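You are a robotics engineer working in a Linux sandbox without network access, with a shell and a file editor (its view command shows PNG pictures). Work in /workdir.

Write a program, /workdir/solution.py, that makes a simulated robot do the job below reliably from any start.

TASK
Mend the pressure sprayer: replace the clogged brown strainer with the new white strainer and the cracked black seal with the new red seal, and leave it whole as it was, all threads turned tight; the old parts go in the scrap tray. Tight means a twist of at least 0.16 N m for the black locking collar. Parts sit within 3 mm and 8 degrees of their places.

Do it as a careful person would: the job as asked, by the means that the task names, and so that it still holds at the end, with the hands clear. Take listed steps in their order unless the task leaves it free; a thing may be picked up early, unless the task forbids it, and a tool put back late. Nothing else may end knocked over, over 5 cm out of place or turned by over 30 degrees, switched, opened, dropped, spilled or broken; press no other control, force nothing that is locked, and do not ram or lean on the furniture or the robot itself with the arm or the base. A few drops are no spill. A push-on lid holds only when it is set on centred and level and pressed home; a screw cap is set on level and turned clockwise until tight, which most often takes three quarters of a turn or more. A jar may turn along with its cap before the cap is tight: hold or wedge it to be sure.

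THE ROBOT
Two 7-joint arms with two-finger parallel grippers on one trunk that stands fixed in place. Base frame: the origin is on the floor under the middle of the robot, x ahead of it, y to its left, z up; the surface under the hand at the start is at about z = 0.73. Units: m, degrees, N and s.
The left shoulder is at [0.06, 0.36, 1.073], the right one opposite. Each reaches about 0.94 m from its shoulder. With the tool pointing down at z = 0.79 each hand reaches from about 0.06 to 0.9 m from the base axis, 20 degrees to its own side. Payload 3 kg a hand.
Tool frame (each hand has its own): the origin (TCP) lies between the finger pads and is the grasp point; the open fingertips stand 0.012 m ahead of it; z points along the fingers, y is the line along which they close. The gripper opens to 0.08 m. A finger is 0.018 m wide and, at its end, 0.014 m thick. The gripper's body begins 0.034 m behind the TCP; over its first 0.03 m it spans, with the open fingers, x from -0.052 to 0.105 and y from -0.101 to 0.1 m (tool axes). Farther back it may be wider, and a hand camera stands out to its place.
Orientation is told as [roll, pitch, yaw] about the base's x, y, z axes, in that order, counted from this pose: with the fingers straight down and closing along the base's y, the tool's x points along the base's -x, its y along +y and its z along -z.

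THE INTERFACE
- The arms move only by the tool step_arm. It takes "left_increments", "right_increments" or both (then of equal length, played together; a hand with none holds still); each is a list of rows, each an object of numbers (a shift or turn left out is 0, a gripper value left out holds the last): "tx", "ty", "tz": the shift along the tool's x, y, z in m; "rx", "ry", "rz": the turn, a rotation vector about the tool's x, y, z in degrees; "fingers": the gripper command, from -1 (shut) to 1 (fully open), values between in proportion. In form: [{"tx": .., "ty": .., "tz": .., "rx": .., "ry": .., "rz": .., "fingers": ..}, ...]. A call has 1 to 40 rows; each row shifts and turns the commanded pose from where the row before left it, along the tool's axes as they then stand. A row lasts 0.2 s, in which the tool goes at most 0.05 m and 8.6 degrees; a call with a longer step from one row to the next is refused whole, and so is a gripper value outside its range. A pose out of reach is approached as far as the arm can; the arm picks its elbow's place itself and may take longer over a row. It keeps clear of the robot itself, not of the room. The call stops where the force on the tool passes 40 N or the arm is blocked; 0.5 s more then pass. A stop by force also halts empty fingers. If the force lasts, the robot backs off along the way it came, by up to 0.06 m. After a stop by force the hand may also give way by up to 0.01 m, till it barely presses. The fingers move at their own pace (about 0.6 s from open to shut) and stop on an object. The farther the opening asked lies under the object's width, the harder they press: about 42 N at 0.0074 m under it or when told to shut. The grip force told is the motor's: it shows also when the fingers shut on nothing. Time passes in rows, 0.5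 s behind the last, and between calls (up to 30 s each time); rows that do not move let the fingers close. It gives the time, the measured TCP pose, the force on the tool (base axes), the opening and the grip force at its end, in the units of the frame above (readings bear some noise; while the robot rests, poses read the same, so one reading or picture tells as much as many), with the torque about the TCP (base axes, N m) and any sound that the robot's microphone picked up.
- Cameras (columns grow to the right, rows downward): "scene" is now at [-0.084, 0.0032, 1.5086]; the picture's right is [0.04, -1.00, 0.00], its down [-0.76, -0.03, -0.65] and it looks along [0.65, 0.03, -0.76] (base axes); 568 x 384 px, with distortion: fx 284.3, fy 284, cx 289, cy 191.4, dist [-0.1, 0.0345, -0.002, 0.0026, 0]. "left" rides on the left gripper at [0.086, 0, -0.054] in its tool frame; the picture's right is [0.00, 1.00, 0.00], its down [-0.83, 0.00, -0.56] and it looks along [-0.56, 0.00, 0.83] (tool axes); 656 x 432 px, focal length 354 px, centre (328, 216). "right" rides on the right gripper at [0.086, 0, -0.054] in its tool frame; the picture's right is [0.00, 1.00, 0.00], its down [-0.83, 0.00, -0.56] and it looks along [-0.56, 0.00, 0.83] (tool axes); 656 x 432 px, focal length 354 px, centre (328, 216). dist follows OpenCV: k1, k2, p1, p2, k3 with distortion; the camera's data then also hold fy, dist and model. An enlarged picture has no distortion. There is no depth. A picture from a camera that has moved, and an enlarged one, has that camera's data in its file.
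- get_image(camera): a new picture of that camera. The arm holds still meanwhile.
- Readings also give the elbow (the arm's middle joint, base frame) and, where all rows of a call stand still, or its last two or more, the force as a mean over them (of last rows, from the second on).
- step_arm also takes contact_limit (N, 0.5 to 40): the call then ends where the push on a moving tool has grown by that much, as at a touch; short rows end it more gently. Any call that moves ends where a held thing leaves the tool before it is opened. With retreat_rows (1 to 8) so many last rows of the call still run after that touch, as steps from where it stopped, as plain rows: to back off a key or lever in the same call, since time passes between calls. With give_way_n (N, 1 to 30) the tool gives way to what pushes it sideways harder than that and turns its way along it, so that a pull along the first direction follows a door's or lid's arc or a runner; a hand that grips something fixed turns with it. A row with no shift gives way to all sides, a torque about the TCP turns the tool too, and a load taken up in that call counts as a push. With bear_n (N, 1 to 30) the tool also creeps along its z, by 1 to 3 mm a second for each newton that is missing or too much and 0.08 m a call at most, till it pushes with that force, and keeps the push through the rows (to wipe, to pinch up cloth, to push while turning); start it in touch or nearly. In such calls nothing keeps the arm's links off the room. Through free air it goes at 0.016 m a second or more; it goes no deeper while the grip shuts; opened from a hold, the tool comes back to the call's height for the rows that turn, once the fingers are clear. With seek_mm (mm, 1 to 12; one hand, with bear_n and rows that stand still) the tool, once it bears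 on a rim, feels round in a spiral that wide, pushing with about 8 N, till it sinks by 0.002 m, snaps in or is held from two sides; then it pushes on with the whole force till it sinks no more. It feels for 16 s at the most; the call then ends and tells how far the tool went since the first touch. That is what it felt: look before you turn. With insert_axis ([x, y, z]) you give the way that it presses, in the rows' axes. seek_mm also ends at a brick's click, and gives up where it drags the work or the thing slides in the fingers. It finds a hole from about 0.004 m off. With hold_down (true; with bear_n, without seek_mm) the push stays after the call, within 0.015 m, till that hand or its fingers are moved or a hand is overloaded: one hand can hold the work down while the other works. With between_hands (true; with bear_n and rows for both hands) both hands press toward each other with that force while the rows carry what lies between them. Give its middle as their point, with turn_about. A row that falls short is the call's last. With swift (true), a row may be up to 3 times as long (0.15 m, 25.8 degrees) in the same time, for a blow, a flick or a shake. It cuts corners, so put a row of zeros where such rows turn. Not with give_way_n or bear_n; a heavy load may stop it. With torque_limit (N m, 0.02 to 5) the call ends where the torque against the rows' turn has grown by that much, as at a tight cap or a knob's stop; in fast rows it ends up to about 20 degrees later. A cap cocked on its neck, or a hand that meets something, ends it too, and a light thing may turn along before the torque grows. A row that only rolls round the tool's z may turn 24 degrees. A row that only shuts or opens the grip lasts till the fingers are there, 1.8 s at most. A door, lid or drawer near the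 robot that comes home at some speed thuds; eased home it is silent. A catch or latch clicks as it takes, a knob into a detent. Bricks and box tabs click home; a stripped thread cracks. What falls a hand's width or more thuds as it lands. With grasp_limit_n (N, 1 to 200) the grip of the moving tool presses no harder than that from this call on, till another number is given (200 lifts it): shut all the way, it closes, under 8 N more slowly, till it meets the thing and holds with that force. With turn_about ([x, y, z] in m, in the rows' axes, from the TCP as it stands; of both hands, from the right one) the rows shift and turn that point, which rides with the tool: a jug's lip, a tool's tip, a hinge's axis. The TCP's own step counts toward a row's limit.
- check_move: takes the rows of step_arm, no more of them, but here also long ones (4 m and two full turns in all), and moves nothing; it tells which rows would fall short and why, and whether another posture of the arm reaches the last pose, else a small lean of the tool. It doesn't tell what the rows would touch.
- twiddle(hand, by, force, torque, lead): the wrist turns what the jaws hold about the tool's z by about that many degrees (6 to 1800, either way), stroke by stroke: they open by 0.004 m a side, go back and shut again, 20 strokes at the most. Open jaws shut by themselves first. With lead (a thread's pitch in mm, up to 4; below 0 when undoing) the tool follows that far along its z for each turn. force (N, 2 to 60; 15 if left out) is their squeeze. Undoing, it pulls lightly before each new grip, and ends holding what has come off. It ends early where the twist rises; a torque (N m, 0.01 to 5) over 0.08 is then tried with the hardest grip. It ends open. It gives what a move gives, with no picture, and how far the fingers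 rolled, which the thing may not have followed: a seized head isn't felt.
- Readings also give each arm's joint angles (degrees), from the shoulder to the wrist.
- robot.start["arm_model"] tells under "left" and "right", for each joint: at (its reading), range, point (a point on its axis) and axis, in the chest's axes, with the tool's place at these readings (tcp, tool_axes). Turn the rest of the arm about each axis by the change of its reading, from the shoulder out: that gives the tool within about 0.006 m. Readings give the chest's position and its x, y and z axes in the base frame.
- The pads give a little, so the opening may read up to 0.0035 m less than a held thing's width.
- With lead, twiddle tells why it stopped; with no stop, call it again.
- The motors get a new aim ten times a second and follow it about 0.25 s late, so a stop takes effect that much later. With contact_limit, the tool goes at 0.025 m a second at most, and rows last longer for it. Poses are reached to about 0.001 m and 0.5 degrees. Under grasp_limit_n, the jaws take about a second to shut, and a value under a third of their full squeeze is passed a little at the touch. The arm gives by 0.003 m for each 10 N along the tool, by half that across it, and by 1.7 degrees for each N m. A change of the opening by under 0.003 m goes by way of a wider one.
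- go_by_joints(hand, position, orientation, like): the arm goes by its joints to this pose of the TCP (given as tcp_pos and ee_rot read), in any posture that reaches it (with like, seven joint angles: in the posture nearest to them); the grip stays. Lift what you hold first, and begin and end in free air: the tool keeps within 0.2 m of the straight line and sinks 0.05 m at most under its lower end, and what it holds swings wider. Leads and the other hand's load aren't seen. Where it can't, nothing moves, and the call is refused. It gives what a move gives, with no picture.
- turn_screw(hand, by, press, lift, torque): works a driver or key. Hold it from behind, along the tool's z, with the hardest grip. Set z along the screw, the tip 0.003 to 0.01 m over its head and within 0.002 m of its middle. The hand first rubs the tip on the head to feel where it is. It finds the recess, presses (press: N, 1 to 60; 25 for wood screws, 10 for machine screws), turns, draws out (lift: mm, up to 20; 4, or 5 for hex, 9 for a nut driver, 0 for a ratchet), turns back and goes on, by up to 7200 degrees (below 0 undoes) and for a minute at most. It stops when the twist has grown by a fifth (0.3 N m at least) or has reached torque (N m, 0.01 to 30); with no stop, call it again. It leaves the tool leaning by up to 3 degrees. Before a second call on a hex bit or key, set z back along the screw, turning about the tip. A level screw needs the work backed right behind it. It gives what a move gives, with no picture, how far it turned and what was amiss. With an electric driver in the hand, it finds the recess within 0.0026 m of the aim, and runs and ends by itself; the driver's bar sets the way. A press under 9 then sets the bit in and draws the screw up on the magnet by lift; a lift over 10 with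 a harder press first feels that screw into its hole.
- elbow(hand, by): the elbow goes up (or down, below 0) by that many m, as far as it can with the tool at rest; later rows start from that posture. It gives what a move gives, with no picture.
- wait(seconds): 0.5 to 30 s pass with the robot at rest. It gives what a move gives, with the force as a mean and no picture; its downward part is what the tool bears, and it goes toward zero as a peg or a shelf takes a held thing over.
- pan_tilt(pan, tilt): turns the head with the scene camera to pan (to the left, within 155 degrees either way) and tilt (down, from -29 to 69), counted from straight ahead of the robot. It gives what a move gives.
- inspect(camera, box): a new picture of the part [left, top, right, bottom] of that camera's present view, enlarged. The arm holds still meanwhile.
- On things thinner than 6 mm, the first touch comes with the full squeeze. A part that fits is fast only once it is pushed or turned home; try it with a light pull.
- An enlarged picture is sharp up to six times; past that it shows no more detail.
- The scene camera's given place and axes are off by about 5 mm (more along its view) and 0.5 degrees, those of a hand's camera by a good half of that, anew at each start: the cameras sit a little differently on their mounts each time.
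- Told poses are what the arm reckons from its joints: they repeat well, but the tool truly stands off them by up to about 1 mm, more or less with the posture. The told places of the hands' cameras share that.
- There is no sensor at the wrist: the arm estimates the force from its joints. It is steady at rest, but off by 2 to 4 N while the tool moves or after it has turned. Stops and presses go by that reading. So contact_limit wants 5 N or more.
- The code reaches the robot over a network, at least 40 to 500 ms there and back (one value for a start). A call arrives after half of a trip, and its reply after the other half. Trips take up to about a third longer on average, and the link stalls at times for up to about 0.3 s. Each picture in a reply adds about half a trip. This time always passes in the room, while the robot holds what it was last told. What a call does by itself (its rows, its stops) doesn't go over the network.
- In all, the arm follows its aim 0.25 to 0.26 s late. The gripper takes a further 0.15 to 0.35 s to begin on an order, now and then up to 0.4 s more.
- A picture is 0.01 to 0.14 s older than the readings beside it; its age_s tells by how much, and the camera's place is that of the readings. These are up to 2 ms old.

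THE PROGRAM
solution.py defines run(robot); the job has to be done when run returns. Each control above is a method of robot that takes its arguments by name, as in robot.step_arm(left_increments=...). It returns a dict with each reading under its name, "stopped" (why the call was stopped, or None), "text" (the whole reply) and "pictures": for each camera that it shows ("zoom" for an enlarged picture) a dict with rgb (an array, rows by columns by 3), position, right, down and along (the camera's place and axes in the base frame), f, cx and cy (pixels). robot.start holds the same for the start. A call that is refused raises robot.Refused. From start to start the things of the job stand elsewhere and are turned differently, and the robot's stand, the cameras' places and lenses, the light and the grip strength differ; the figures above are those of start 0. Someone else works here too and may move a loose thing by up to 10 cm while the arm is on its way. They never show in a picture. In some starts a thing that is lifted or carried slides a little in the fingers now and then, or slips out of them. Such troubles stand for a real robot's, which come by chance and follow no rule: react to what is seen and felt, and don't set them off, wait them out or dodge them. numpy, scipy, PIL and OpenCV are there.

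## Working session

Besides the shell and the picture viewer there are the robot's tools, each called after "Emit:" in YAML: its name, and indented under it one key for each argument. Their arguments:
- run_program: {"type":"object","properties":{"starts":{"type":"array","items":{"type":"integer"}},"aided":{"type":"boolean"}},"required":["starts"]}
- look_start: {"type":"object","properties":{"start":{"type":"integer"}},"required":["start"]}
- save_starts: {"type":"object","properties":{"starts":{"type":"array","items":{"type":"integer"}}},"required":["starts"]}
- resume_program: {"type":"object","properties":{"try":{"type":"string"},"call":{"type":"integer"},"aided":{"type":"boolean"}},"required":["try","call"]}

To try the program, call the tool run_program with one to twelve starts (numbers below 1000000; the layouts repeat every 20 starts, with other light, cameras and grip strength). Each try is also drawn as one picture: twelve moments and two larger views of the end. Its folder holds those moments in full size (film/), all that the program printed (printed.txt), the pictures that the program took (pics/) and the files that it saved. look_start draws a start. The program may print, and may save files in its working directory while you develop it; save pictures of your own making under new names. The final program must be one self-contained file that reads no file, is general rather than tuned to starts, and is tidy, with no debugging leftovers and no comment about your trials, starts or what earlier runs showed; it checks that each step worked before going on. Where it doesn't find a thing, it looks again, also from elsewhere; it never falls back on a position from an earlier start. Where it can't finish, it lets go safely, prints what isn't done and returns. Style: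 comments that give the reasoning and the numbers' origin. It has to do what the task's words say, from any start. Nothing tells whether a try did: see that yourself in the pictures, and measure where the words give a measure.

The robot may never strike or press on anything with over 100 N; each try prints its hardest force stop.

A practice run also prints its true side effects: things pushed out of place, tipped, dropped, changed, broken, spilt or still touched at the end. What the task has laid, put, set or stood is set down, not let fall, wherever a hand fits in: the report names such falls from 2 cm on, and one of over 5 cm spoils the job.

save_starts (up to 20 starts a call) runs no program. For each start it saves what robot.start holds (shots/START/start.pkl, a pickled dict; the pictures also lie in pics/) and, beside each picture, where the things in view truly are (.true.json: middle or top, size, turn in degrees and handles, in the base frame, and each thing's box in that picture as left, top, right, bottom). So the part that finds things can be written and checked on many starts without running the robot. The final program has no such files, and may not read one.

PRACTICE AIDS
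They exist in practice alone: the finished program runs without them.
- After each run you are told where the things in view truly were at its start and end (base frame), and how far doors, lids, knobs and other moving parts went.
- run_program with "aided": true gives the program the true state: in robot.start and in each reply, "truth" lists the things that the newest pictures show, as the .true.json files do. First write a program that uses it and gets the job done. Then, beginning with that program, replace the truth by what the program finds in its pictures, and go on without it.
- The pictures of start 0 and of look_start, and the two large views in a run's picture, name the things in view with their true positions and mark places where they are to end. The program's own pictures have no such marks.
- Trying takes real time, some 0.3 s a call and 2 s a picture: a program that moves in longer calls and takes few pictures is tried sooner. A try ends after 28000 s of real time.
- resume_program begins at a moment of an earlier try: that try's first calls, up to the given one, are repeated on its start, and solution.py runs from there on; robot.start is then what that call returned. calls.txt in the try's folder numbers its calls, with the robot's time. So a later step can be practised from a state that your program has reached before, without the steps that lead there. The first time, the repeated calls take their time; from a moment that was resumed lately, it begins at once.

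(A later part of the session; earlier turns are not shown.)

Emit:
run_program:
  starts: [0,3,4,6,10,14,16,17,20,23,24,26]
  aided: true

```text
start 0: the program ran to its end; ended at 70 s after 40 calls; force stops 0; side effects: none; picture: runs/010_start0/film.png
truly, at the start (base frame, m): new white strainer middle [0.665, -0.042, 0.78], turned 158.0 degrees; new red seal middle [0.627, -0.21, 0.744], turned -49.0 degrees; yellow-handled air pump middle [0.555, 0.09, 0.917], turned -90.0 degrees; black locking collar middle [0.555, 0.09, 0.922], turned -90.0 degrees; scrap tray top [0.483, -0.115, 0.742], turned -90.0 degrees; white spray button middle [0.662, -0.305, 0.839], slid to -0.0 (shut 0.0, open 0.005); white spray head middle [0.662, -0.305, 0.807], turned 70.0 degrees; pink spray button middle [0.732, -0.332, 0.837], slid to -0.0 (shut 0.0, open 0.005); pink spray head middle [0.732, -0.332, 0.805], turned -140.0 degrees; purple spray button middle [0.789, -0.323, 0.837], slid to -0.0 (shut 0.0, open 0.005); purple spray head middle [0.789, -0.323, 0.805], turned -30.0 degrees; white-topped spray bottle middle [0.662, -0.305, 0.777], turned 70.0 degrees; pressure sprayer tank middle [0.555, 0.097, 0.826], turned -90.0 degrees; flip lid of the solution bottle middle [0.894, -0.339, 0.893], turned to -0.0 degrees (shut 0.0, open 150.0); dip tube of the white head middle [0.662, -0.301, 0.756], turned to -0.1 degrees (shut -32.0, open 32.0); teal cap middle [0.894, -0.339, 0.883], turned 160.0 degrees
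truly, at the end (base frame, m): new white strainer middle [0.665, -0.042, 0.78], turned 158.0 degrees; new red seal middle [0.627, -0.21, 0.744], turned -49.0 degrees; yellow-handled air pump middle [0.555, 0.09, 0.917], turned -90.0 degrees; black locking collar middle [0.555, 0.09, 0.922], turned -90.0 degrees; scrap tray top [0.483, -0.115, 0.742], turned -90.0 degrees; white spray button middle [0.662, -0.305, 0.839], slid to -0.0 (shut 0.0, open 0.005); white spray head middle [0.662, -0.305, 0.807], turned 70.0 degrees; pink spray button middle [0.732, -0.332, 0.837], slid to -0.0 (shut 0.0, open 0.005); pink spray head middle [0.732, -0.332, 0.805], turned -140.0 degrees; purple spray button middle [0.789, -0.323, 0.837], slid to -0.0 (shut 0.0, open 0.005); purple spray head middle [0.789, -0.323, 0.805], turned -30.0 degrees; white-topped spray bottle middle [0.662, -0.305, 0.777], turned 70.0 degrees; dip tube of the white head middle [0.662, -0.301, 0.756], turned to -0.1 degrees (shut -32.0, open 32.0); flip lid of the solution bottle middle [0.894, -0.339, 0.893], turned to -0.0 degrees (shut 0.0, open 150.0); pink-topped spray bottle middle [0.732, -0.332, 0.776], turned -140.0 degrees; teal cap middle [0.894, -0.339, 0.883], turned 160.0 degrees
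truly, parts that move: white spray button slides from 0 (shut) to 5 (open) mm: -0 at the start, -0 to -0 on the way, -0 at the end; pink spray button slides from 0 (shut) to 5 (open) mm: -0 at the start, -0 to -0 on the way, -0 at the end; purple spray button slides from 0 (shut) to 5 (open) mm: -0 at the start, -0 to -0 on the way, -0 at the end; flip lid of the solution bottle turns from 0 (shut) to 150 (open) degrees: -0 at the start, -0 to -0 on the way, -0 at the end; dip tube of the white head turns from -32 (shut) to 32 (open) degrees: -0.1 at the start, -0.1 to -0.1 on the way, -0.1 at the end; blue spray button slides from 0 (shut) to 5 (open) mm: -0 at the start, -0 to -0 on the way, -0 at the end; dip tube of the pink head turns from -32 (shut) to 32 (open) degrees: -0.1 at the start, -0.1 to -0.1 on the way, -0.1 at the end; dip tube of the purple head turns from -32 (shut) to 32 (open) degrees: -0.1 at the start, -0.1 to -0.1 on the way, -0.1 at the end

start 3: the program ran to its end; ended at 72 s after 60 calls; force stops 0; side effects: none; picture: runs/010_start3/film.png
truly, at the start (base frame, m): new white strainer middle [0.548, -0.106, 0.78], turned -74.0 degrees; new red seal middle [0.643, -0.042, 0.744], turned 76.0 degrees; yellow-handled air pump middle [0.505, 0.14, 0.917], turned -90.0 degrees; black locking collar middle [0.505, 0.14, 0.922], turned -90.0 degrees; scrap tray top [0.433, -0.065, 0.742], turned -90.0 degrees; white spray button middle [0.612, -0.255, 0.839], slid to -0.0 (shut 0.0, open 0.005); white spray head middle [0.612, -0.255, 0.807], turned 70.0 degrees; pink spray button middle [0.682, -0.282, 0.837], slid to -0.0 (shut 0.0, open 0.005); pink spray head middle [0.682, -0.282, 0.805], turned -140.0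 degrees; purple spray button middle [0.739, -0.273, 0.837], slid to -0.0 (shut 0.0, open 0.005); pressure sprayer tank middle [0.505, 0.147, 0.826], turned -90.0 degrees; purple spray head middle [0.739, -0.273, 0.805], turned -30.0 degrees; white-topped spray bottle middle [0.612, -0.255, 0.777], turned 70.0 degrees; flip lid of the solution bottle middle [0.844, -0.289, 0.893], turned to -0.0 degrees (shut 0.0, open 150.0); teal cap middle [0.844, -0.289, 0.883], turned 160.0 degrees; dip tube of the white head middle [0.612, -0.251, 0.756], turned to -0.1 degrees (shut -32.0, open 32.0)
truly, at the end (base frame, m): new white strainer middle [0.543, -0.107, 0.78], turned -74.0 degrees; new red seal middle [0.643, -0.044, 0.744], turned 78.0 degrees; yellow-handled air pump middle [0.502, 0.139, 0.917], turned -90.0 degrees; black locking collar middle [0.502, 0.139, 0.922], turned -90.0 degrees; scrap tray top [0.428, -0.065, 0.742], turned -90.0 degrees; white spray head middle [0.612, -0.255, 0.807], turned 70.0 degrees; pressure sprayer leaflet middle [0.816, 0.084, 0.863], turned -91.0 degrees; pressure sprayer tank middle [0.502, 0.146, 0.826], turned -90.0 degrees; pink spray head middle [0.682, -0.282, 0.805], turned -140.0 degrees; purple spray head middle [0.739, -0.273, 0.805], turned -30.0 degrees; flip lid of the solution bottle middle [0.844, -0.289, 0.893], turned to -0.0 degrees (shut 0.0, open 150.0); teal cap middle [0.844, -0.289, 0.883], turned 160.0 degrees; white-topped spray bottle middle [0.612, -0.255, 0.777], turned 70.0 degrees; white suction hose middle [0.428, 0.515, 0.734]; blue spray button middle [0.62, 0.55, 0.837], slid to -0.0 (shut 0.0, open 0.005); scrap tray middle [0.428, -0.065, 0.753], turned -90.0 degrees
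truly, parts that move: white spray button slides from 0 (shut) to 5 (open) mm: -0 at the start, -0 to -0 on the way, -0 at the end; pink spray button slides from 0 (shut) to 5 (open) mm: -0 at the start, -0 to -0 on the way, -0 at the end; purple spray button slides from 0 (shut) to 5 (open) mm: -0 at the start, -0 to -0 on the way, -0 at the end; flip lid of the solution bottle turns from 0 (shut) to 150 (open) degrees: -0 at the start, -0 to -0 on the way, -0 at the end; dip tube of the white head turns from -32 (shut) to 32 (open) degrees: -0.1 at the start, -0.1 to -0.1 on the way, -0.1 at the end; blue spray button slides from 0 (shut) to 5 (open) mm: -0 at the start, -0 to -0 on the way, -0 at the end

start 4: the program ran to its end; ended at 48 s after 40 calls; force stops 0; side effects: none; picture: runs/010_start4/film.png
truly, at the start (base frame, m): new white strainer middle [0.605, 0.015, 0.78], turned -43.0 degrees; new red seal middle [0.559, -0.075, 0.744], turned -45.0 degrees; yellow-handled air pump middle [0.505, 0.14, 0.917], turned -90.0 degrees; black locking collar middle [0.505, 0.14, 0.922], turned -90.0 degrees; scrap tray top [0.433, -0.065, 0.742], turned -90.0 degrees; white spray button middle [0.612, -0.255, 0.839], slid to -0.0 (shut 0.0, open 0.005); white spray head middle [0.612, -0.255, 0.807], turned 70.0 degrees; pink spray button middle [0.682, -0.282, 0.837], slid to -0.0 (shut 0.0, open 0.005); purple spray button middle [0.739, -0.273, 0.837], slid to -0.0 (shut 0.0, open 0.005); pink spray head middle [0.682, -0.282, 0.805], turned -140.0 degrees; purple spray head middle [0.739, -0.273, 0.805], turned -30.0 degrees; flip lid of the solution bottle middle [0.844, -0.289, 0.893], turned to -0.0 degrees (shut 0.0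, open 150.0); teal cap middle [0.844, -0.289, 0.883], turned 160.0 degrees; white-topped spray bottle middle [0.612, -0.255, 0.777], turned 70.0 degrees; dip tube of the white head middle [0.612, -0.251, 0.756], turned to -0.1 degrees (shut -32.0, open 32.0); pink-topped spray bottle middle [0.682, -0.282, 0.776], turned -140.0 degrees
truly, at the end (base frame, m): new white strainer middle [0.605, 0.015, 0.78], turned -43.0 degrees; new red seal middle [0.559, -0.075, 0.744], turned -45.0 degrees; yellow-handled air pump middle [0.505, 0.14, 0.917], turned -90.0 degrees; black locking collar middle [0.505, 0.14, 0.922], turned -90.0 degrees; scrap tray top [0.433, -0.065, 0.742], turned -90.0 degrees; white spray head middle [0.612, -0.255, 0.807], turned 70.0 degrees; pressure sprayer tank middle [0.505, 0.147, 0.826], turned -90.0 degrees; pink spray head middle [0.682, -0.282, 0.805], turned -140.0 degrees; scrap tray middle [0.433, -0.065, 0.753], turned -90.0 degrees; white-topped spray bottle middle [0.612, -0.255, 0.777], turned 70.0 degrees; pressure sprayer leaflet middle [0.798, 0.022, 0.863], turned -80.0 degrees; purple spray head middle [0.739, -0.273, 0.805], turned -30.0 degrees; white suction hose middle [0.428, 0.515, 0.734]; blue spray button middle [0.62, 0.55, 0.837], slid to -0.0 (shut 0.0, open 0.005); flip lid of the solution bottle middle [0.844, -0.289, 0.893], turned to -0.0 degrees (shut 0.0, open 150.0); white suction hose middle [0.428, 0.593, 0.734]
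truly, parts that move: white spray button slides from 0 (shut) to 5 (open) mm: -0 at the start, -0 to -0 on the way, -0 at the end; pink spray button slides from 0 (shut) to 5 (open) mm: -0 at the start, -0 to -0 on the way, -0 at the end; purple spray button slides from 0 (shut) to 5 (open) mm: -0 at the start, -0 to -0 on the way, -0 at the end; flip lid of the solution bottle turns from 0 (shut) to 150 (open) degrees: -0 at the start, -0 to -0 on the way, -0 at the end; dip tube of the white head turns from -32 (shut) to 32 (open) degrees: -0.1 at the start, -0.1 to -0.1 on the way, -0.1 at the end; blue spray button slides from 0 (shut) to 5 (open) mm: -0 at the start, -0 to -0 on the way, -0 at the end

start 6: the program ran to its end; ended at 51 s after 40 calls; force stops 0; side effects: none; picture: runs/010_start6/film.png
truly, at the start (base frame, m): new white strainer middle [0.742, -0.137, 0.78], turned -13.0 degrees; new red seal middle [0.643, -0.169, 0.744], turned -141.0 degrees; yellow-handled air pump middle [0.605, 0.14, 0.917], turned -90.0 degrees; black locking collar middle [0.605, 0.14, 0.922], turned -90.0 degrees; scrap tray top [0.533, -0.065, 0.742], turned -90.0 degrees; white spray button middle [0.712, -0.255, 0.839], slid to -0.0 (shut 0.0, open 0.005); white spray head middle [0.712, -0.255, 0.807], turned 70.0 degrees; pink spray button middle [0.782, -0.282, 0.837], slid to -0.0 (shut 0.0, open 0.005); pink spray head middle [0.782, -0.282, 0.805], turned -140.0 degrees; white-topped spray bottle middle [0.712, -0.255, 0.777], turned 70.0 degrees; dip tube of the white head middle [0.712, -0.251, 0.756], turned to -0.1 degrees (shut -32.0, open 32.0); purple spray button middle [0.839, -0.273, 0.837], slid to -0.0 (shut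 0.0, open 0.005); pressure sprayer tank middle [0.605, 0.147, 0.826], turned -90.0 degrees; purple spray head middle [0.839, -0.273, 0.805], turned -30.0 degrees; pink-topped spray bottle middle [0.782, -0.282, 0.776], turned -140.0 degrees; dip tube of the pink head middle [0.785, -0.28, 0.756], turned to -0.1 degrees (shut -32.0, open 32.0)
truly, at the end (base frame, m): new white strainer middle [0.742, -0.137, 0.78], turned -13.0 degrees; new red seal middle [0.643, -0.169, 0.744], turned -141.0 degrees; yellow-handled air pump middle [0.605, 0.14, 0.917], turned -90.0 degrees; black locking collar middle [0.605, 0.14, 0.922], turned -90.0 degrees; scrap tray top [0.533, -0.065, 0.742], turned -90.0 degrees; white spray head middle [0.712, -0.255, 0.807], turned 70.0 degrees; pink spray head middle [0.782, -0.282, 0.805], turned -140.0 degrees; purple spray head middle [0.839, -0.273, 0.805], turned -30.0 degrees; flip lid of the solution bottle middle [0.944, -0.289, 0.893], turned to -0.0 degrees (shut 0.0, open 150.0); teal cap middle [0.944, -0.289, 0.883], turned 160.0 degrees; white-topped spray bottle middle [0.712, -0.255, 0.777], turned 70.0 degrees; pressure sprayer leaflet middle [0.907, 0.003, 0.863], turned -86.0 degrees; pink-topped spray bottle middle [0.782, -0.282, 0.776], turned -140.0 degrees; purple-topped spray bottle middle [0.839, -0.273, 0.776], turned -30.0 degrees; solution bottle middle [0.944, -0.289, 0.808], turned 160.0 degrees; scrap tray middle [0.533, -0.065, 0.753], turned -90.0 degrees
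truly, parts that move: white spray button slides from 0 (shut) to 5 (open) mm: -0 at the start, -0 to -0 on the way, -0 at the end; pink spray button slides from 0 (shut) to 5 (open) mm: -0 at the start, -0 to -0 on the way, -0 at the end; dip tube of the white head turns from -32 (shut) to 32 (open) degrees: -0.1 at the start, -0.1 to -0.1 on the way, -0.1 at the end; purple spray button slides from 0 (shut) to 5 (open) mm: -0 at the start, -0 to -0 on the way, -0 at the end; dip tube of the pink head turns from -32 (shut) to 32 (open) degrees: -0.1 at the start, -0.1 to -0.1 on the way, -0.1 at the end; flip lid of the solution bottle turns from 0 (shut) to 150 (open) degrees: -0 at the start, -0 to -0 on the way, -0 at the end

start 10: the program ran to its end; ended at 54 s after 40 calls; force stops 0; side effects: none; picture: runs/010_start10/film.png
truly, at the start (base frame, m): new white strainer middle [0.565, -0.008, 0.78], turned 178.0 degrees; new red seal middle [0.548, -0.157, 0.744], turned -39.0 degrees; yellow-handled air pump middle [0.455, 0.14, 0.917], turned -90.0 degrees; black locking collar middle [0.455, 0.14, 0.922], turned -90.0 degrees; scrap tray top [0.383, -0.065, 0.742], turned -90.0 degrees; pressure sprayer tank middle [0.455, 0.147, 0.826], turned -90.0 degrees; white spray button middle [0.562, -0.255, 0.839], slid to -0.0 (shut 0.0, open 0.005); white spray head middle [0.562, -0.255, 0.807], turned 70.0 degrees; pink spray button middle [0.632, -0.282, 0.837], slid to -0.0 (shut 0.0, open 0.005); pink spray head middle [0.632, -0.282, 0.805], turned -140.0 degrees; purple spray button middle [0.689, -0.273, 0.837], slid to -0.0 (shut 0.0, open 0.005); purple spray head middle [0.689, -0.273, 0.805], turned -30.0 degrees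; sprayer repair board middle [0.445, 0.14, 0.756], turned -90.0 degrees; blue spray button middle [0.57, 0.55, 0.837], slid to -0.0 (shut 0.0, open 0.005); white-topped spray bottle middle [0.562, -0.255, 0.777], turned 70.0 degrees; flip lid of the solution bottle middle [0.794, -0.289, 0.893], turned to -0.0 degrees (shut 0.0, open 150.0)
truly, at the end (base frame, m): new white strainer middle [0.565, -0.008, 0.78], turned 178.0 degrees; new red seal middle [0.548, -0.157, 0.744], turned -39.0 degrees; yellow-handled air pump middle [0.455, 0.14, 0.917], turned -90.0 degrees; black locking collar middle [0.455, 0.14, 0.922], turned -90.0 degrees; scrap tray top [0.383, -0.065, 0.742], turned -90.0 degrees; white spray button middle [0.562, -0.255, 0.839], slid to -0.0 (shut 0.0, open 0.005); white spray head middle [0.562, -0.255, 0.807], turned 70.0 degrees; pink spray button middle [0.632, -0.282, 0.837], slid to -0.0 (shut 0.0, open 0.005); pink spray head middle [0.632, -0.282, 0.805], turned -140.0 degrees; purple spray button middle [0.689, -0.273, 0.837], slid to -0.0 (shut 0.0, open 0.005); purple spray head middle [0.689, -0.273, 0.805], turned -30.0 degrees; white-topped spray bottle middle [0.562, -0.255, 0.777], turned 70.0 degrees; flip lid of the solution bottle middle [0.794, -0.289, 0.893], turned to -0.0 degrees (shut 0.0, open 150.0); dip tube of the white head middle [0.562, -0.251, 0.756], turned to -0.1 degrees (shut -32.0, open 32.0); teal cap middle [0.794, -0.289, 0.883], turned 160.0 degrees; pink-topped spray bottle middle [0.632, -0.282, 0.776], turned -140.0 degrees
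truly, parts that move: white spray button slides from 0 (shut) to 5 (open) mm: -0 at the start, -0 to -0 on the way, -0 at the end; pink spray button slides from 0 (shut) to 5 (open) mm: -0 at the start, -0 to -0 on the way, -0 at the end; purple spray button slides from 0 (shut) to 5 (open) mm: -0 at the start, -0 to -0 on the way, -0 at the end; blue spray button slides from 0 (shut) to 5 (open) mm: -0 at the start, -0 to -0 on the way, -0 at the end; flip lid of the solution bottle turns from 0 (shut) to 150 (open) degrees: -0 at the start, -0 to -0 on the way, -0 at the end; dip tube of the white head turns from -32 (shut) to 32 (open) degrees: -0.1 at the start, -0.1 to -0.1 on the way, -0.1 at the end; dip tube of the pink head turns from -32 (shut) to 32 (open) degrees: -0.1 at the start, -0.1 to -0.1 on the way, -0.1 at the end; dip tube of the purple head turns from -32 (shut) to 32 (open) degrees: -0.1 at the start, -0.1 to -0.1 on the way, -0.1 at the end

start 14: the program ran to its end; ended at 55 s after 40 calls; force stops 1, the hardest at 40 N; side effects: none; picture: runs/010_start14/film.png
truly, at the start (base frame, m): new white strainer middle [0.534, -0.012, 0.78], turned -70.0 degrees; new red seal middle [0.443, -0.111, 0.744], turned 65.0 degrees; yellow-handled air pump middle [0.405, 0.09, 0.917], turned -90.0 degrees; black locking collar middle [0.405, 0.09, 0.922], turned -90.0 degrees; scrap tray top [0.333, -0.115, 0.742], turned -90.0 degrees; white spray button middle [0.512, -0.305, 0.839], slid to -0.0 (shut 0.0, open 0.005); pink spray button middle [0.582, -0.332, 0.837], slid to -0.0 (shut 0.0, open 0.005); white spray head middle [0.512, -0.305, 0.807], turned 70.0 degrees; pressure sprayer tank middle [0.405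, 0.097, 0.826], turned -90.0 degrees; purple spray button middle [0.639, -0.323, 0.837], slid to -0.0 (shut 0.0, open 0.005); pink spray head middle [0.582, -0.332, 0.805], turned -140.0 degrees; flip lid of the solution bottle middle [0.744, -0.339, 0.893], turned to -0.0 degrees (shut 0.0, open 150.0); purple spray head middle [0.639, -0.323, 0.805], turned -30.0 degrees; teal cap middle [0.744, -0.339, 0.883], turned 160.0 degrees; blue spray button middle [0.52, 0.5, 0.837], slid to -0.0 (shut 0.0, open 0.005); white-topped spray bottle middle [0.512, -0.305, 0.777], turned 70.0 degrees
truly, at the end (base frame, m): new white strainer middle [0.539, -0.009, 0.78], turned -69.0 degrees; new red seal middle [0.449, -0.11, 0.744], turned 69.0 degrees; yellow-handled air pump middle [0.409, 0.092, 0.917], turned -89.0 degrees; black locking collar middle [0.409, 0.092, 0.922], turned -89.0 degrees; scrap tray top [0.332, -0.114, 0.742], turned -90.0 degrees; white spray button middle [0.512, -0.305, 0.839], slid to -0.0 (shut 0.0, open 0.005); white spray head middle [0.512, -0.305, 0.807], turned 70.0 degrees; blue spray button middle [0.52, 0.5, 0.837], slid to -0.0 (shut 0.0, open 0.005); pressure sprayer tank middle [0.409, 0.099, 0.826], turned -89.0 degrees; blue spray head middle [0.52, 0.5, 0.805], turned 0.0 degrees; scrap tray middle [0.332, -0.114, 0.753], turned -90.0 degrees; pink spray head middle [0.582, -0.332, 0.805], turned -140.0 degrees; white-topped spray bottle middle [0.512, -0.305, 0.777], turned 70.0 degrees; pressure sprayer leaflet middle [0.701, 0.004, 0.863], turned -88.0 degrees; white suction hose middle [0.328, 0.465, 0.734]; purple spray head middle [0.639, -0.323, 0.805], turned -30.0 degrees
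truly, parts that move: white spray button slides from 0 (shut) to 5 (open) mm: -0 at the start, -0 to -0 on the way, -0 at the end; pink spray button slides from 0 (shut) to 5 (open) mm: -0 at the start, -0 to -0 on the way, -0 at the end; purple spray button slides from 0 (shut) to 5 (open) mm: -0 at the start, -0 to -0 on the way, -0 at the end; flip lid of the solution bottle turns from 0 (shut) to 150 (open) degrees: -0 at the start, -0 to -0 on the way, -0 at the end; blue spray button slides from 0 (shut) to 5 (open) mm: -0 at the start, -0 to -0 on the way, -0 at the end; green spray button slides from 0 (shut) to 5 (open) mm: -0 at the start, -0 to -0 on the way, -0 at the end

start 16: the program ran to its end; ended at 61 s after 40 calls; force stops 1, the hardest at 40 N; side effects: none; picture: runs/010_start16/film.png
truly, at the start (base frame, m): new white strainer middle [0.534, -0.001, 0.78], turned 164.0 degrees; new red seal middle [0.529, -0.107, 0.744], turned -80.0 degrees; yellow-handled air pump middle [0.405, 0.14, 0.917], turned -90.0 degrees; black locking collar middle [0.405, 0.14, 0.922], turned -90.0 degrees; scrap tray top [0.356, -0.066, 0.742], turned 91.0 degrees; white spray button middle [0.513, -0.255, 0.839], slid to -0.0 (shut 0.0, open 0.005); pink spray button middle [0.582, -0.281, 0.837], slid to -0.0 (shut 0.0, open 0.005); white spray head middle [0.513, -0.255, 0.807], turned 70.0 degrees; purple spray button middle [0.639, -0.273, 0.837], slid to -0.0 (shut 0.0, open 0.005); pink spray head middle [0.582, -0.281, 0.805], turned -140.0 degrees; flip lid of the solution bottle middle [0.744, -0.288, 0.893], turned to -0.0 degrees (shut 0.0, open 150.0); purple spray head middle [0.639, -0.273, 0.805], turned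 -30.0 degrees; teal cap middle [0.744, -0.289, 0.883], turned 160.0 degrees; white-topped spray bottle middle [0.513, -0.255, 0.777], turned 70.0 degrees; pressure sprayer leaflet middle [0.735, 0.065, 0.863], turned -81.0 degrees; dip tube of the white head middle [0.512, -0.251, 0.756], turned to -0.1 degrees (shut -32.0, open 32.0)
truly, at the end (base frame, m): new white strainer middle [0.534, -0.001, 0.78], turned 164.0 degrees; new red seal middle [0.529, -0.107, 0.744], turned -80.0 degrees; yellow-handled air pump middle [0.405, 0.14, 0.917], turned -90.0 degrees; black locking collar middle [0.405, 0.14, 0.922], turned -90.0 degrees; scrap tray top [0.356, -0.066, 0.742], turned 91.0 degrees; white spray button middle [0.513, -0.255, 0.839], slid to -0.0 (shut 0.0, open 0.005); white spray head middle [0.513, -0.255, 0.807], turned 70.0 degrees; pink spray button middle [0.582, -0.281, 0.837], slid to -0.0 (shut 0.0, open 0.005); purple spray button middle [0.639, -0.273, 0.837], slid to -0.0 (shut 0.0, open 0.005); pink spray head middle [0.582, -0.281, 0.805], turned -140.0 degrees; purple spray head middle [0.639, -0.273, 0.805], turned -30.0 degrees; blue spray button middle [0.52, 0.55, 0.837], slid to -0.0 (shut 0.0, open 0.005); teal cap middle [0.744, -0.289, 0.883], turned 160.0 degrees; white-topped spray bottle middle [0.513, -0.255, 0.777], turned 70.0 degrees; blue spray head middle [0.52, 0.55, 0.805], turned 0.0 degrees; dip tube of the white head middle [0.512, -0.251, 0.756], turned to -0.1 degrees (shut -32.0, open 32.0)
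truly, parts that move: white spray button slides from 0 (shut) to 5 (open) mm: -0 at the start, -0 to -0 on the way, -0 at the end; pink spray button slides from 0 (shut) to 5 (open) mm: -0 at the start, -0 to -0 on the way, -0 at the end; purple spray button slides from 0 (shut) to 5 (open) mm: -0 at the start, -0 to -0 on the way, -0 at the end; flip lid of the solution bottle turns from 0 (shut) to 150 (open) degrees: -0 at the start, -0 to -0 on the way, -0 at the end; dip tube of the white head turns from -32 (shut) to 32 (open) degrees: -0.1 at the start, -0.1 to -0.1 on the way, -0.1 at the end; blue spray button slides from 0 (shut) to 5 (open) mm: -0 at the start, -0 to -0 on the way, -0 at the end; dip tube of the pink head turns from -32 (shut) to 32 (open) degrees: -0.1 at the start, -0.1 to -0.1 on the way, -0.1 at the end; dip tube of the purple head turns from -32 (shut) to 32 (open) degrees: -0.1 at the start, -0.1 to -0.1 on the way, -0.1 at the end

start 17: the program ran to its end; ended at 80 s after 60 calls; force stops 0; side effects: none; picture: runs/010_start17/film.png
truly, at the start (base frame, m): new white strainer middle [0.432, -0.052, 0.78], turned 88.0 degrees; new red seal middle [0.537, -0.139, 0.744], turned 90.0 degrees; yellow-handled air pump middle [0.405, 0.14, 0.917], turned -90.0 degrees; black locking collar middle [0.405, 0.14, 0.922], turned -90.0 degrees; scrap tray top [0.333, -0.065, 0.742], turned -90.0 degrees; white spray button middle [0.513, -0.255, 0.839], slid to -0.0 (shut 0.0, open 0.005); white spray head middle [0.513, -0.255, 0.807], turned 70.0 degrees; pink spray button middle [0.582, -0.281, 0.837], slid to -0.0 (shut 0.0, open 0.005); pink spray head middle [0.582, -0.281, 0.805], turned -140.0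 degrees; purple spray button middle [0.639, -0.273, 0.837], slid to -0.0 (shut 0.0, open 0.005); purple spray head middle [0.639, -0.273, 0.805], turned -30.0 degrees; white-topped spray bottle middle [0.513, -0.255, 0.777], turned 70.0 degrees; flip lid of the solution bottle middle [0.744, -0.288, 0.893], turned to -0.0 degrees (shut 0.0, open 150.0); teal cap middle [0.744, -0.289, 0.883], turned 160.0 degrees; dip tube of the white head middle [0.512, -0.251, 0.756], turned to -0.1 degrees (shut -32.0, open 32.0); pressure sprayer tank middle [0.405, 0.147, 0.826], turned -90.0 degrees
truly, at the end (base frame, m): new white strainer middle [0.432, -0.052, 0.78], turned 88.0 degrees; new red seal middle [0.537, -0.139, 0.744], turned 90.0 degrees; yellow-handled air pump middle [0.405, 0.14, 0.917], turned -90.0 degrees; black locking collar middle [0.405, 0.14, 0.922], turned -90.0 degrees; white spray button middle [0.513, -0.255, 0.839], slid to -0.0 (shut 0.0, open 0.005); white spray head middle [0.513, -0.255, 0.807], turned 70.0 degrees; pink spray button middle [0.582, -0.281, 0.837], slid to -0.0 (shut 0.0, open 0.005); purple spray button middle [0.639, -0.273, 0.837], slid to -0.0 (shut 0.0, open 0.005); pink spray head middle [0.582, -0.281, 0.805], turned -140.0 degrees; purple spray head middle [0.639, -0.273, 0.805], turned -30.0 degrees; flip lid of the solution bottle middle [0.744, -0.288, 0.893], turned to -0.0 degrees (shut 0.0, open 150.0); teal cap middle [0.744, -0.289, 0.883], turned 160.0 degrees; blue spray button middle [0.52, 0.55, 0.837], slid to -0.0 (shut 0.0, open 0.005); white-topped spray bottle middle [0.513, -0.255, 0.777], turned 70.0 degrees; dip tube of the white head middle [0.512, -0.251, 0.756], turned to -0.1 degrees (shut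 -32.0, open 32.0); pink-topped spray bottle middle [0.582, -0.281, 0.776], turned -140.0 degrees
truly, parts that move: white spray button slides from 0 (shut) to 5 (open) mm: -0 at the start, -0 to -0 on the way, -0 at the end; pink spray button slides from 0 (shut) to 5 (open) mm: -0 at the start, -0 to -0 on the way, -0 at the end; purple spray button slides from 0 (shut) to 5 (open) mm: -0 at the start, -0 to -0 on the way, -0 at the end; flip lid of the solution bottle turns from 0 (shut) to 150 (open) degrees: -0 at the start, -0 to -0 on the way, -0 at the end; dip tube of the white head turns from -32 (shut) to 32 (open) degrees: -0.1 at the start, -0.1 to -0.1 on the way, -0.1 at the end; blue spray button slides from 0 (shut) to 5 (open) mm: -0 at the start, -0 to -0 on the way, -0 at the end; green spray button slides from 0 (shut) to 5 (open) mm: -0 at the start, -0 to -0 on the way, -0 at the end; dip tube of the pink head turns from -32 (shut) to 32 (open) degrees: -0.1 at the start, -0.1 to -0.1 on the way, -0.1 at the end

start 20: the program ran to its end; ended at 54 s after 40 calls; force stops 0; side effects: none; picture: runs/010_start20/film.png
truly, at the start (base frame, m): new white strainer middle [0.665, -0.042, 0.78], turned 158.0 degrees; new red seal middle [0.627, -0.21, 0.744], turned -49.0 degrees; yellow-handled air pump middle [0.555, 0.09, 0.917], turned -90.0 degrees; black locking collar middle [0.555, 0.09, 0.922], turned -90.0 degrees; scrap tray top [0.483, -0.115, 0.742], turned -90.0 degrees; pressure sprayer tank middle [0.555, 0.097, 0.826], turned -90.0 degrees; white spray button middle [0.662, -0.305, 0.839], slid to -0.0 (shut 0.0, open 0.005); blue spray button middle [0.67, 0.5, 0.837], slid to -0.0 (shut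 0.0, open 0.005); white spray head middle [0.662, -0.305, 0.807], turned 70.0 degrees; blue spray head middle [0.67, 0.5, 0.805], turned 0.0 degrees; sprayer repair board middle [0.545, 0.09, 0.756], turned -90.0 degrees; pink spray button middle [0.732, -0.332, 0.837], slid to -0.0 (shut 0.0, open 0.005); orange hose coupling middle [0.598, 0.445, 0.737], turned -90.0 degrees; scrap tray middle [0.483, -0.115, 0.753], turned -90.0 degrees; pink spray head middle [0.732, -0.332, 0.805], turned -140.0 degrees; white suction hose middle [0.478, 0.465, 0.734]
truly, at the end (base frame, m): new white strainer middle [0.665, -0.042, 0.78], turned 158.0 degrees; new red seal middle [0.627, -0.21, 0.744], turned -49.0 degrees; yellow-handled air pump middle [0.555, 0.09, 0.917], turned -90.0 degrees; black locking collar middle [0.555, 0.09, 0.922], turned -90.0 degrees; scrap tray top [0.483, -0.115, 0.742], turned -90.0 degrees; white spray button middle [0.662, -0.305, 0.839], slid to -0.0 (shut 0.0, open 0.005); white spray head middle [0.662, -0.305, 0.807], turned 70.0 degrees; pink spray button middle [0.732, -0.332, 0.837], slid to -0.0 (shut 0.0, open 0.005); pink spray head middle [0.732, -0.332, 0.805], turned -140.0 degrees; purple spray button middle [0.789, -0.323, 0.837], slid to -0.0 (shut 0.0, open 0.005); purple spray head middle [0.789, -0.323, 0.805], turned -30.0 degrees; white-topped spray bottle middle [0.662, -0.305, 0.777], turned 70.0 degrees; dip tube of the white head middle [0.662, -0.301, 0.756], turned to -0.1 degrees (shut -32.0, open 32.0); flip lid of the solution bottle middle [0.894, -0.339, 0.893], turned to -0.0 degrees (shut 0.0, open 150.0); pink-topped spray bottle middle [0.732, -0.332, 0.776], turned -140.0 degrees; teal cap middle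 [0.894, -0.339, 0.883], turned 160.0 degrees
truly, parts that move: white spray button slides from 0 (shut) to 5 (open) mm: -0 at the start, -0 to -0 on the way, -0 at the end; blue spray button slides from 0 (shut) to 5 (open) mm: -0 at the start, -0 to -0 on the way, -0 at the end; pink spray button slides from 0 (shut) to 5 (open) mm: -0 at the start, -0 to -0 on the way, -0 at the end; dip tube of the white head turns from -32 (shut) to 32 (open) degrees: -0.1 at the start, -0.1 to -0.1 on the way, -0.1 at the end; purple spray button slides from 0 (shut) to 5 (open) mm: -0 at the start, -0 to -0 on the way, -0 at the end; flip lid of the solution bottle turns from 0 (shut) to 150 (open) degrees: -0 at the start, -0 to -0 on the way, -0 at the end; dip tube of the pink head turns from -32 (shut) to 32 (open) degrees: -0.1 at the start, -0.1 to -0.1 on the way, -0.1 at the end; dip tube of the purple head turns from -32 (shut) to 32 (open) degrees: -0.1 at the start, -0.1 to -0.1 on the way, -0.1 at the end

start 23: the program ran to its end; ended at 99 s after 60 calls; force stops 0; side effects: none; picture: runs/010_start23/film.png
truly, at the start (base frame, m): new white strainer middle [0.548, -0.106, 0.78], turned -74.0 degrees; new red seal middle [0.643, -0.042, 0.744], turned 76.0 degrees; yellow-handled air pump middle [0.505, 0.14, 0.917], turned -90.0 degrees; black locking collar middle [0.505, 0.14, 0.922], turned -90.0 degrees; scrap tray top [0.433, -0.065, 0.742], turned -90.0 degrees; white spray button middle [0.613, -0.255, 0.839], slid to -0.0 (shut 0.0, open 0.005); white spray head middle [0.613, -0.255, 0.807], turned 70.0 degrees; pink spray button middle [0.682, -0.281, 0.837], slid to -0.0 (shut 0.0, open 0.005); pink spray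 head middle [0.682, -0.281, 0.805], turned -140.0 degrees; purple spray button middle [0.739, -0.273, 0.837], slid to -0.0 (shut 0.0, open 0.005); white-topped spray bottle middle [0.613, -0.255, 0.777], turned 70.0 degrees; dip tube of the white head middle [0.612, -0.251, 0.756], turned to -0.1 degrees (shut -32.0, open 32.0); purple spray head middle [0.739, -0.273, 0.805], turned -30.0 degrees; pink-topped spray bottle middle [0.682, -0.281, 0.776], turned -140.0 degrees; pressure sprayer tank middle [0.505, 0.147, 0.826], turned -90.0 degrees; flip lid of the solution bottle middle [0.844, -0.288, 0.893], turned to -0.0 degrees (shut 0.0, open 150.0)
truly, at the end (base frame, m): new white strainer middle [0.542, -0.106, 0.78], turned -76.0 degrees; new red seal middle [0.639, -0.044, 0.744], turned 76.0 degrees; yellow-handled air pump middle [0.502, 0.139, 0.917], turned -90.0 degrees; black locking collar middle [0.502, 0.139, 0.922], turned -90.0 degrees; scrap tray top [0.429, -0.065, 0.742], turned -90.0 degrees; white spray head middle [0.613, -0.255, 0.807], turned 70.0 degrees; pressure sprayer leaflet middle [0.816, 0.084, 0.863], turned -91.0 degrees; pressure sprayer tank middle [0.502, 0.147, 0.826], turned -90.0 degrees; pink spray head middle [0.682, -0.281, 0.805], turned -140.0 degrees; purple spray head middle [0.739, -0.273, 0.805], turned -30.0 degrees; flip lid of the solution bottle middle [0.844, -0.288, 0.893], turned to -0.0 degrees (shut 0.0, open 150.0); teal cap middle [0.844, -0.289, 0.883], turned 160.0 degrees; white-topped spray bottle middle [0.613, -0.255, 0.777], turned 70.0 degrees; white suction hose middle [0.428, 0.515, 0.734]; blue spray button middle [0.62, 0.55, 0.837], slid to -0.0 (shut 0.0, open 0.005); scrap tray middle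 [0.429, -0.065, 0.753], turned -90.0 degrees
truly, parts that move: white spray button slides from 0 (shut) to 5 (open) mm: -0 at the start, -0 to -0 on the way, -0 at the end; pink spray button slides from 0 (shut) to 5 (open) mm: -0 at the start, -0 to -0 on the way, -0 at the end; purple spray button slides from 0 (shut) to 5 (open) mm: -0 at the start, -0 to -0 on the way, -0 at the end; dip tube of the white head turns from -32 (shut) to 32 (open) degrees: -0.1 at the start, -0.1 to -0.1 on the way, -0.1 at the end; flip lid of the solution bottle turns from 0 (shut) to 150 (open) degrees: -0 at the start, -0 to -0 on the way, -0 at the end; blue spray button slides from 0 (shut) to 5 (open) mm: -0 at the start, -0 to -0 on the way, -0 at the end

start 24: the program ran to its end; ended at 48 s after 40 calls; force stops 0; side effects: none; picture: runs/010_start24/film.png
truly, at the start (base frame, m): new white strainer middle [0.605, 0.015, 0.78], turned -43.0 degrees; new red seal middle [0.559, -0.075, 0.744], turned -45.0 degrees; yellow-handled air pump middle [0.505, 0.14, 0.917], turned -90.0 degrees; black locking collar middle [0.505, 0.14, 0.922], turned -90.0 degrees; scrap tray top [0.433, -0.065, 0.742], turned -90.0 degrees; pressure sprayer tank middle [0.505, 0.147, 0.826], turned -90.0 degrees; white spray button middle [0.612, -0.255, 0.839], slid to -0.0 (shut 0.0, open 0.005); white spray head middle [0.612, -0.255, 0.807], turned 70.0 degrees; pink spray button middle [0.682, -0.282, 0.837], slid to -0.0 (shut 0.0, open 0.005); purple spray button middle [0.739, -0.273, 0.837], slid to -0.0 (shut 0.0, open 0.005); pink spray head middle [0.682, -0.282, 0.805], turned -140.0 degrees; flip lid of the solution bottle middle [0.844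, -0.289, 0.893], turned to -0.0 degrees (shut 0.0, open 150.0); purple spray head middle [0.739, -0.273, 0.805], turned -30.0 degrees; teal cap middle [0.844, -0.289, 0.883], turned 160.0 degrees; white-topped spray bottle middle [0.612, -0.255, 0.777], turned 70.0 degrees; sprayer repair board middle [0.495, 0.14, 0.756], turned -90.0 degrees
truly, at the end (base frame, m): new white strainer middle [0.605, 0.015, 0.78], turned -43.0 degrees; new red seal middle [0.56, -0.075, 0.744], turned -46.0 degrees; yellow-handled air pump middle [0.505, 0.14, 0.917], turned -90.0 degrees; black locking collar middle [0.505, 0.14, 0.922], turned -90.0 degrees; scrap tray top [0.433, -0.065, 0.742], turned -90.0 degrees; white spray button middle [0.612, -0.255, 0.839], slid to -0.0 (shut 0.0, open 0.005); white spray head middle [0.612, -0.255, 0.807], turned 70.0 degrees; pressure sprayer tank middle [0.505, 0.147, 0.826], turned -90.0 degrees; pink spray head middle [0.682, -0.282, 0.805], turned -140.0 degrees; scrap tray middle [0.433, -0.065, 0.753], turned -90.0 degrees; white-topped spray bottle middle [0.612, -0.255, 0.777], turned 70.0 degrees; pressure sprayer leaflet middle [0.798, 0.022, 0.863], turned -80.0 degrees; purple spray head middle [0.739, -0.273, 0.805], turned -30.0 degrees; blue spray button middle [0.62, 0.55, 0.837], slid to -0.0 (shut 0.0, open 0.005); white suction hose middle [0.428, 0.515, 0.734]; pink-topped spray bottle middle [0.682, -0.282, 0.776], turned -140.0 degrees
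truly, parts that move: white spray button slides from 0 (shut) to 5 (open) mm: -0 at the start, -0 to -0 on the way, -0 at the end; pink spray button slides from 0 (shut) to 5 (open) mm: -0 at the start, -0 to -0 on the way, -0 at the end; purple spray button slides from 0 (shut) to 5 (open) mm: -0 at the start, -0 to -0 on the way, -0 at the end; flip lid of the solution bottle turns from 0 (shut) to 150 (open) degrees: -0 at the start, -0 to -0 on the way, -0 at the end; dip tube of the white head turns from -32 (shut) to 32 (open) degrees: -0.1 at the start, -0.1 to -0.1 on the way, -0.1 at the end; blue spray button slides from 0 (shut) to 5 (open) mm: -0 at the start, -0 to -0 on the way, -0 at the end

start 26: the program ran to its end; ended at 50 s after 40 calls; force stops 0; side effects: none; picture: runs/010_start26/film.png
truly, at the start (base frame, m): new white strainer middle [0.742, -0.137, 0.78], turned -13.0 degrees; new red seal middle [0.643, -0.169, 0.744], turned -141.0 degrees; yellow-handled air pump middle [0.605, 0.14, 0.917], turned -90.0 degrees; black locking collar middle [0.605, 0.14, 0.922], turned -90.0 degrees; scrap tray top [0.533, -0.065, 0.742], turned -90.0 degrees; pressure sprayer tank middle [0.605, 0.147, 0.826], turned -90.0 degrees; white spray button middle [0.713, -0.255, 0.839], slid to -0.0 (shut 0.0, open 0.005); white spray head middle [0.713, -0.255, 0.807], turned 70.0 degrees; scrap tray middle [0.533, -0.065, 0.753], turned -90.0 degrees; sprayer repair board middle [0.595, 0.14, 0.756], turned -90.0 degrees; pink spray button middle [0.782, -0.281, 0.837], slid to -0.0 (shut 0.0, open 0.005); white-topped spray bottle middle [0.713, -0.255, 0.777], turned 70.0 degrees; pink spray head middle [0.782,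 -0.281, 0.805], turned -140.0 degrees; dip tube of the white head middle [0.712, -0.251, 0.756], turned to -0.1 degrees (shut -32.0, open 32.0)
truly, at the end (base frame, m): new white strainer middle [0.782, -0.139, 0.761], turned 159.0 degrees; new red seal middle [0.643, -0.169, 0.744], turned -141.0 degrees; yellow-handled air pump middle [0.605, 0.14, 0.917], turned -90.0 degrees; black locking collar middle [0.605, 0.14, 0.922], turned -90.0 degrees; scrap tray top [0.533, -0.065, 0.742], turned -90.0 degrees; white spray head middle [0.713, -0.255, 0.807], turned 70.0 degrees; pink spray head middle [0.782, -0.281, 0.805], turned -140.0 degrees; purple spray head middle [0.839, -0.273, 0.805], turned -30.0 degrees; white-topped spray bottle middle [0.713, -0.255, 0.777], turned 70.0 degrees; pressure sprayer leaflet middle [0.907, 0.003, 0.863], turned -86.0 degrees; purple-topped spray bottle middle [0.839, -0.273, 0.776], turned -30.0 degrees; dip tube of the purple head middle [0.836, -0.274, 0.756], turned to -0.1 degrees (shut -32.0, open 32.0); solution bottle middle [0.944, -0.289, 0.808], turned 160.0 degrees; scrap tray middle [0.533, -0.065, 0.753], turned -90.0 degrees; pressure sprayer tank middle [0.605, 0.147, 0.826], turned -90.0 degrees; white suction hose middle [0.528, 0.515, 0.734]
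truly, parts that move: white spray button slides from 0 (shut) to 5 (open) mm: -0 at the start, -0 to -0 on the way, -0 at the end; pink spray button slides from 0 (shut) to 5 (open) mm: -0 at the start, -0 to -0 on the way, -0 at the end; dip tube of the white head turns from -32 (shut) to 32 (open) degrees: -0.1 at the start, -0.1 to -0.1 on the way, -0.1 at the end; purple spray button slides from 0 (shut) to 5 (open) mm: -0 at the start, -0 to -0 on the way, -0 at the end; dip tube of the purple head turns from -32 (shut) to 32 (open) degrees: -0.1 at the start, -0.1 to -0.1 on the way, -0.1 at the end
```

```bash
cd /workdir; head -10 runs/010_start0/log.txt; head -10 runs/010_start6/log.txt | cut -c1-90; for s in 0 3 4 6 10 14 16 17 20 23 24 26; do echo "== $s"; tail -n +11 runs/010_start$s/log.txt | grep -v "^skip\|\[-\?0.0, -\?0.0, -\?0.0\]$" | sed 's/\.0\b//g; s/, /,/g' | cut -c1-230; done
```

```text
err [-0.1, 0.6, 0.6] [-0.1, 0.1, 0.2]
rest 10.3 [-0.4, 0.3, 0.1] [-0.1, 0.0, 0.0]
rest 11.7 [-0.6, 0.3, 0.0] [-0.1, 0.0, 0.0]
rest 13.2 [-0.6, 0.3, 0.0] [-0.1, 0.0, 0.0]
step [0.3, 0, 0] 15.7 [-0.9, 0.3, 0.0] [-0.9, 0.3, 0.0] [-0.1, 0.0, 0.0]
step [0.3, 0, 0] 18.3 [-0.2, 0.5, 0.1] [-0.2, 0.6, 0.1] [-0.1, 0.0, -0.1]
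step [0, -0.5, 0] 20.9 [0.1, -0.2, 0.1] [0.0, -0.1, 0.1] [-0.1, 0.0, -0.1]
step [-1, 1, 0] 23.5 [0.1, -0.2, -0.2] [0.1, -0.3, -0.2] [-0.1, 0.0, -0.1]
step [0, 0, -1] 26.2 [0.1, -0.1, -0.0] [0.1, -0.1, 0.1] [-0.1, 0.0, -0.1]
step [0, 0, -10] 28.9 [0.1, 0.1, 0.4] [0.2, 0.0, 0.5] [-0.1, 0.0, -0.1]
err [-0.3, 0.3, 0.4] [-0.1, -0.0, 0.4]
rest 9.2 [-0.3, 0.1, 0.3] [0.0, -0.1, 0.1]
rest 10.3 [-0.3, 0.1, 0.3] [0.0, -0.1, 0.1]
rest 11.5 [-0.3, 0.1, 0.3] [0.0, -0.1, 0.1]
step [0.3, 0, 0] 13.5 [-0.6, 0.1, 0.3] [-0.6, 0.1, 0.3] [0.0, -0.1, 0.1]
step [0.3, 0, 0] 15.6 [0.2, 0.2, 0.4] [0.2, 0.2, 0.5] [0.0, -0.1, 0.1]
step [0, -0.5, 0] 17.7 [0.2, 0.7, 0.4] [0.2, 0.7, 0.4] [0.0, -0.1, 0.1]
step [-1, 1, 0] 19.7 [-0.1, 0.6, 0.5] [-0.1, 0.6, 0.5] [0.0, -0.1, 0.1]
step [0, 0, -1] 21.8 [-0.2, 0.6, 0.3] [-0.2, 0.6, 0.3] [0.0, -0.1, 0.1]
step [0, 0, -10] 23.8 [0.0, 0.7, 0.7] [0.0, 0.7, 0.8] [0.0, -0.1, 0.1]
== 0
 carried [(48.4,[-1,1,13],0,44.8),(49.9,[-1,-0,12],0,44.8),(52.2,[-2,0,12],0,44.8),(55.6,[-1,0,12],0,44.8),(58.9,[-1,-0,12],0,44.8),(61.2,[-1,0,12],0,44.8),(63.5,[-1,0,12],0,44.8)]
== 3
 carried [(30.9,[0,0,47],0,45.2),(31.8,[0,0,47],0,45.2),(33.4,[0,-1,47],0,45.2),(35.3,[0,-1,47],0,45.2),(37.3,[0,-0,47],0,45.2),(38.8,[1,0,47],0,45.2),(40,[0,-0,47],0,45.2)]
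   #48 51s step_arm stopped in row 1 (right hand): the force on the tool changed by as much as was asked; the commanded pose now lies on the row's line,as far along as the tool got
 carried [(56.2,[-0,-0,31],0,0),(57.9,[1,0,111],0,0),(60.6,[-1,-1,355],0,0),(62.3,[180,-139,356],0,0),(64,[0,-0,356],0,0),(66,[0,0,110],0,0),(67.2,[0,1,21],0,0)]
   #58 68s step_arm stopped in row 1 (right hand): the force on the tool changed by as much as was asked; the commanded pose now lies on the row's line,as far along as the tool got
== 4
 carried [(31.9,[-0,0,11],0,45.4),(32.9,[1,-0,11],0,45.4),(34.9,[-0,-0,11],0,45.4),(36.6,[1,0,11],0,45.4),(39.2,[-0,0,12],0,45.4),(41.9,[-0,0,11],0,45.4),(43,[0,0,11],0,45.4)]
== 6
 carried [(35.8,[1,0,47],0,44.6),(36.9,[1,-0,47],0,44.6),(38.7,[1,-0,47],0,44.6),(41,[1,-0,47],0,44.6),(43.3,[0,-0,47],0,44.6),(44.9,[0,0,47],0,44.6),(46.2,[1,1,47],0,44.6)]
== 10
 carried [(37.2,[-1,0,12],1,44.5),(38.2,[-1,-1,12],1,44.5),(40.1,[-0,-0,12],1,44.5),(43.3,[-0,-0,12],1,44.5),(45.5,[-0,-0,13],1,44.5),(48.3,[-0,0,12],1,44.5),(49.5,[0,-1,12],1,44.5)]
== 14
   #28 35s step_arm stops so far: 1,the hardest at 40 N | stopped in row 1 (right hand): the force on the tool passed its limit at 40 N (the readings are from after the stop); the commanded pose is now the measured one
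   #29 38s step_arm stops so far: 1,the hardest at 40 N
   #31 39s step_arm stops so far: 1,the hardest at 40 N
   #32 40s step_arm stops so far: 1,the hardest at 40 N
   #33 43s step_arm stops so far: 1,the hardest at 40 N
   #34 44s step_arm stops so far: 1,the hardest at 40 N
   #35 46s step_arm stops so far: 1,the hardest at 40 N
   #36 49s step_arm stops so far: 1,the hardest at 40 N
   #37 50s step_arm stops so far: 1,the hardest at 40 N
 carried [(39.2,[0,-0,31],0,0),(40.4,[1,1,111],0,0),(42.6,[1,2,356],0,0),(44.5,[200,-37,356],0,0),(46.5,[1,1,356],0,0),(48.7,[-0,-0,111],0,0),(50.1,[-0,-0,21],0,0)]
   #38 51s step_arm stops so far: 1,the hardest at 40 N | stopped in row 1 (right hand): the force on the tool changed by as much as was asked; the commanded pose now lies on the row's line,as far along as the tool got
   #39 53s step_arm stops so far: 1,the hardest at 40 N
   #40 55s step_arm stops so far: 1,the hardest at 40 N
== 16
   #28 38s step_arm stopped in row 1 (right hand): the force on the tool changed by as much as was asked; the commanded pose now lies on the row's line,as far along as the tool got
   #37 55s step_arm stops so far: 1,the hardest at 40 N | stopped in row 3 (right hand): the force on the tool passed its limit at 40 N (the readings are from after the stop); the commanded pose is now the measured one
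 carried [(41.3,[-0,-0,30],0,0),(42.5,[-0,0,111],0,0),(44.6,[0,-1,356],0,0),(49.5,[-271,55,356],0,0),(51.5,[-1,-0,355],0,0),(53.7,[0,-0,110],0,0),(55.2,[-1,-1,29],0,0.4)]
   #38 56s step_arm stops so far: 1,the hardest at 40 N | stopped in row 1 (right hand): the force on the tool changed by as much as was asked; the commanded pose now lies on the row's line,as far along as the tool got
   #39 58s step_arm stops so far: 1,the hardest at 40 N
   #40 60s step_arm stops so far: 1,the hardest at 40 N
== 17
 carried [(32.6,[0,-0,47],0,45.4),(33.7,[0,0,47],0,45.4),(35.3,[1,0,48],0,45.4),(37,[0,-1,48],0,45.4),(39.3,[-0,-1,47],0,45.4),(41.7,[1,-0,47],0,45.4),(43,[1,-1,48],0,45.4)]
 carried [(61.9,[0,0,12],1,44.7),(62.9,[0,0,12],1,44.7),(65,[0,0,12],1,44.7),(69.8,[0,1,12],1,44.7),(72,[-0,0,12],1,44.7),(74,[0,-0,12],1,44.7),(75.3,[0,0,12],1,44.7)]
== 20
 carried [(36.9,[0,-0,12],0,45.1),(37.9,[-1,0,13],0,45.1),(40,[0,-0,12],0,45.1),(42.2,[0,-0,13],0,45.1),(45.1,[-1,-0,13],0,45.1),(47.9,[-1,-0,12],0,45.1),(49.1,[-1,-0,12],0,45.1)]
== 23
 carried [(46,[-0,1,51],1,44.8),(47.4,[-0,1,51],1,44.8),(49.5,[-0,1,51],1,44.8),(52.6,[-0,1,50],1,44.8),(55.7,[0,1,51],1,44.8),(57.8,[-0,1,51],1,44.8),(59.4,[-0,0,51],1,44.8)]
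   #38 61s step_arm stopped in row 1 (right hand): the force on the tool changed by as much as was asked; the commanded pose now lies on the row's line,as far along as the tool got
   #48 76s step_arm stopped in row 1 (right hand): the force on the tool changed by as much as was asked; the commanded pose now lies on the row's line,as far along as the tool got
 carried [(80.6,[0,0,30],0,0),(81.9,[-0,-0,111],0,0),(84.3,[-1,0,356],0,0),(86.5,[180,-137,357],0,0),(88.6,[1,0,355],0,0),(91,[-0,1,111],0,0),(92.7,[0,0,21],0,0)]
   #58 94s step_arm stopped in row 1 (right hand): the force on the tool changed by as much as was asked; the commanded pose now lies on the row's line,as far along as the tool got
== 24
 carried [(33.3,[0,0,12],1,45.1),(34.4,[0,0,12],1,45.1),(36.4,[0,-0,12],1,45.1),(38.1,[0,-0,11],1,45.1),(39.9,[1,0,11],1,45.1),(41.9,[0,-0,12],1,45.1),(43,[1,-0,12],2,45.1)]
== 26
   #34 41s step_arm heard: thud | stopped in row 1 (right hand): the held thing left the tool; the commanded pose is now the measured one
 carried [(37.1,[1,-1,47],0,44.8),(38.2,[1,-1,48],0,44.8),(40,[1,0,59],0,39),(40.8,[4,-42,340],71,17.7),(41.8,[1,-40,339],71,0),(43.5,[0,-40,167],71,0),(44.8,[-0,-40,77],71,0)]
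```

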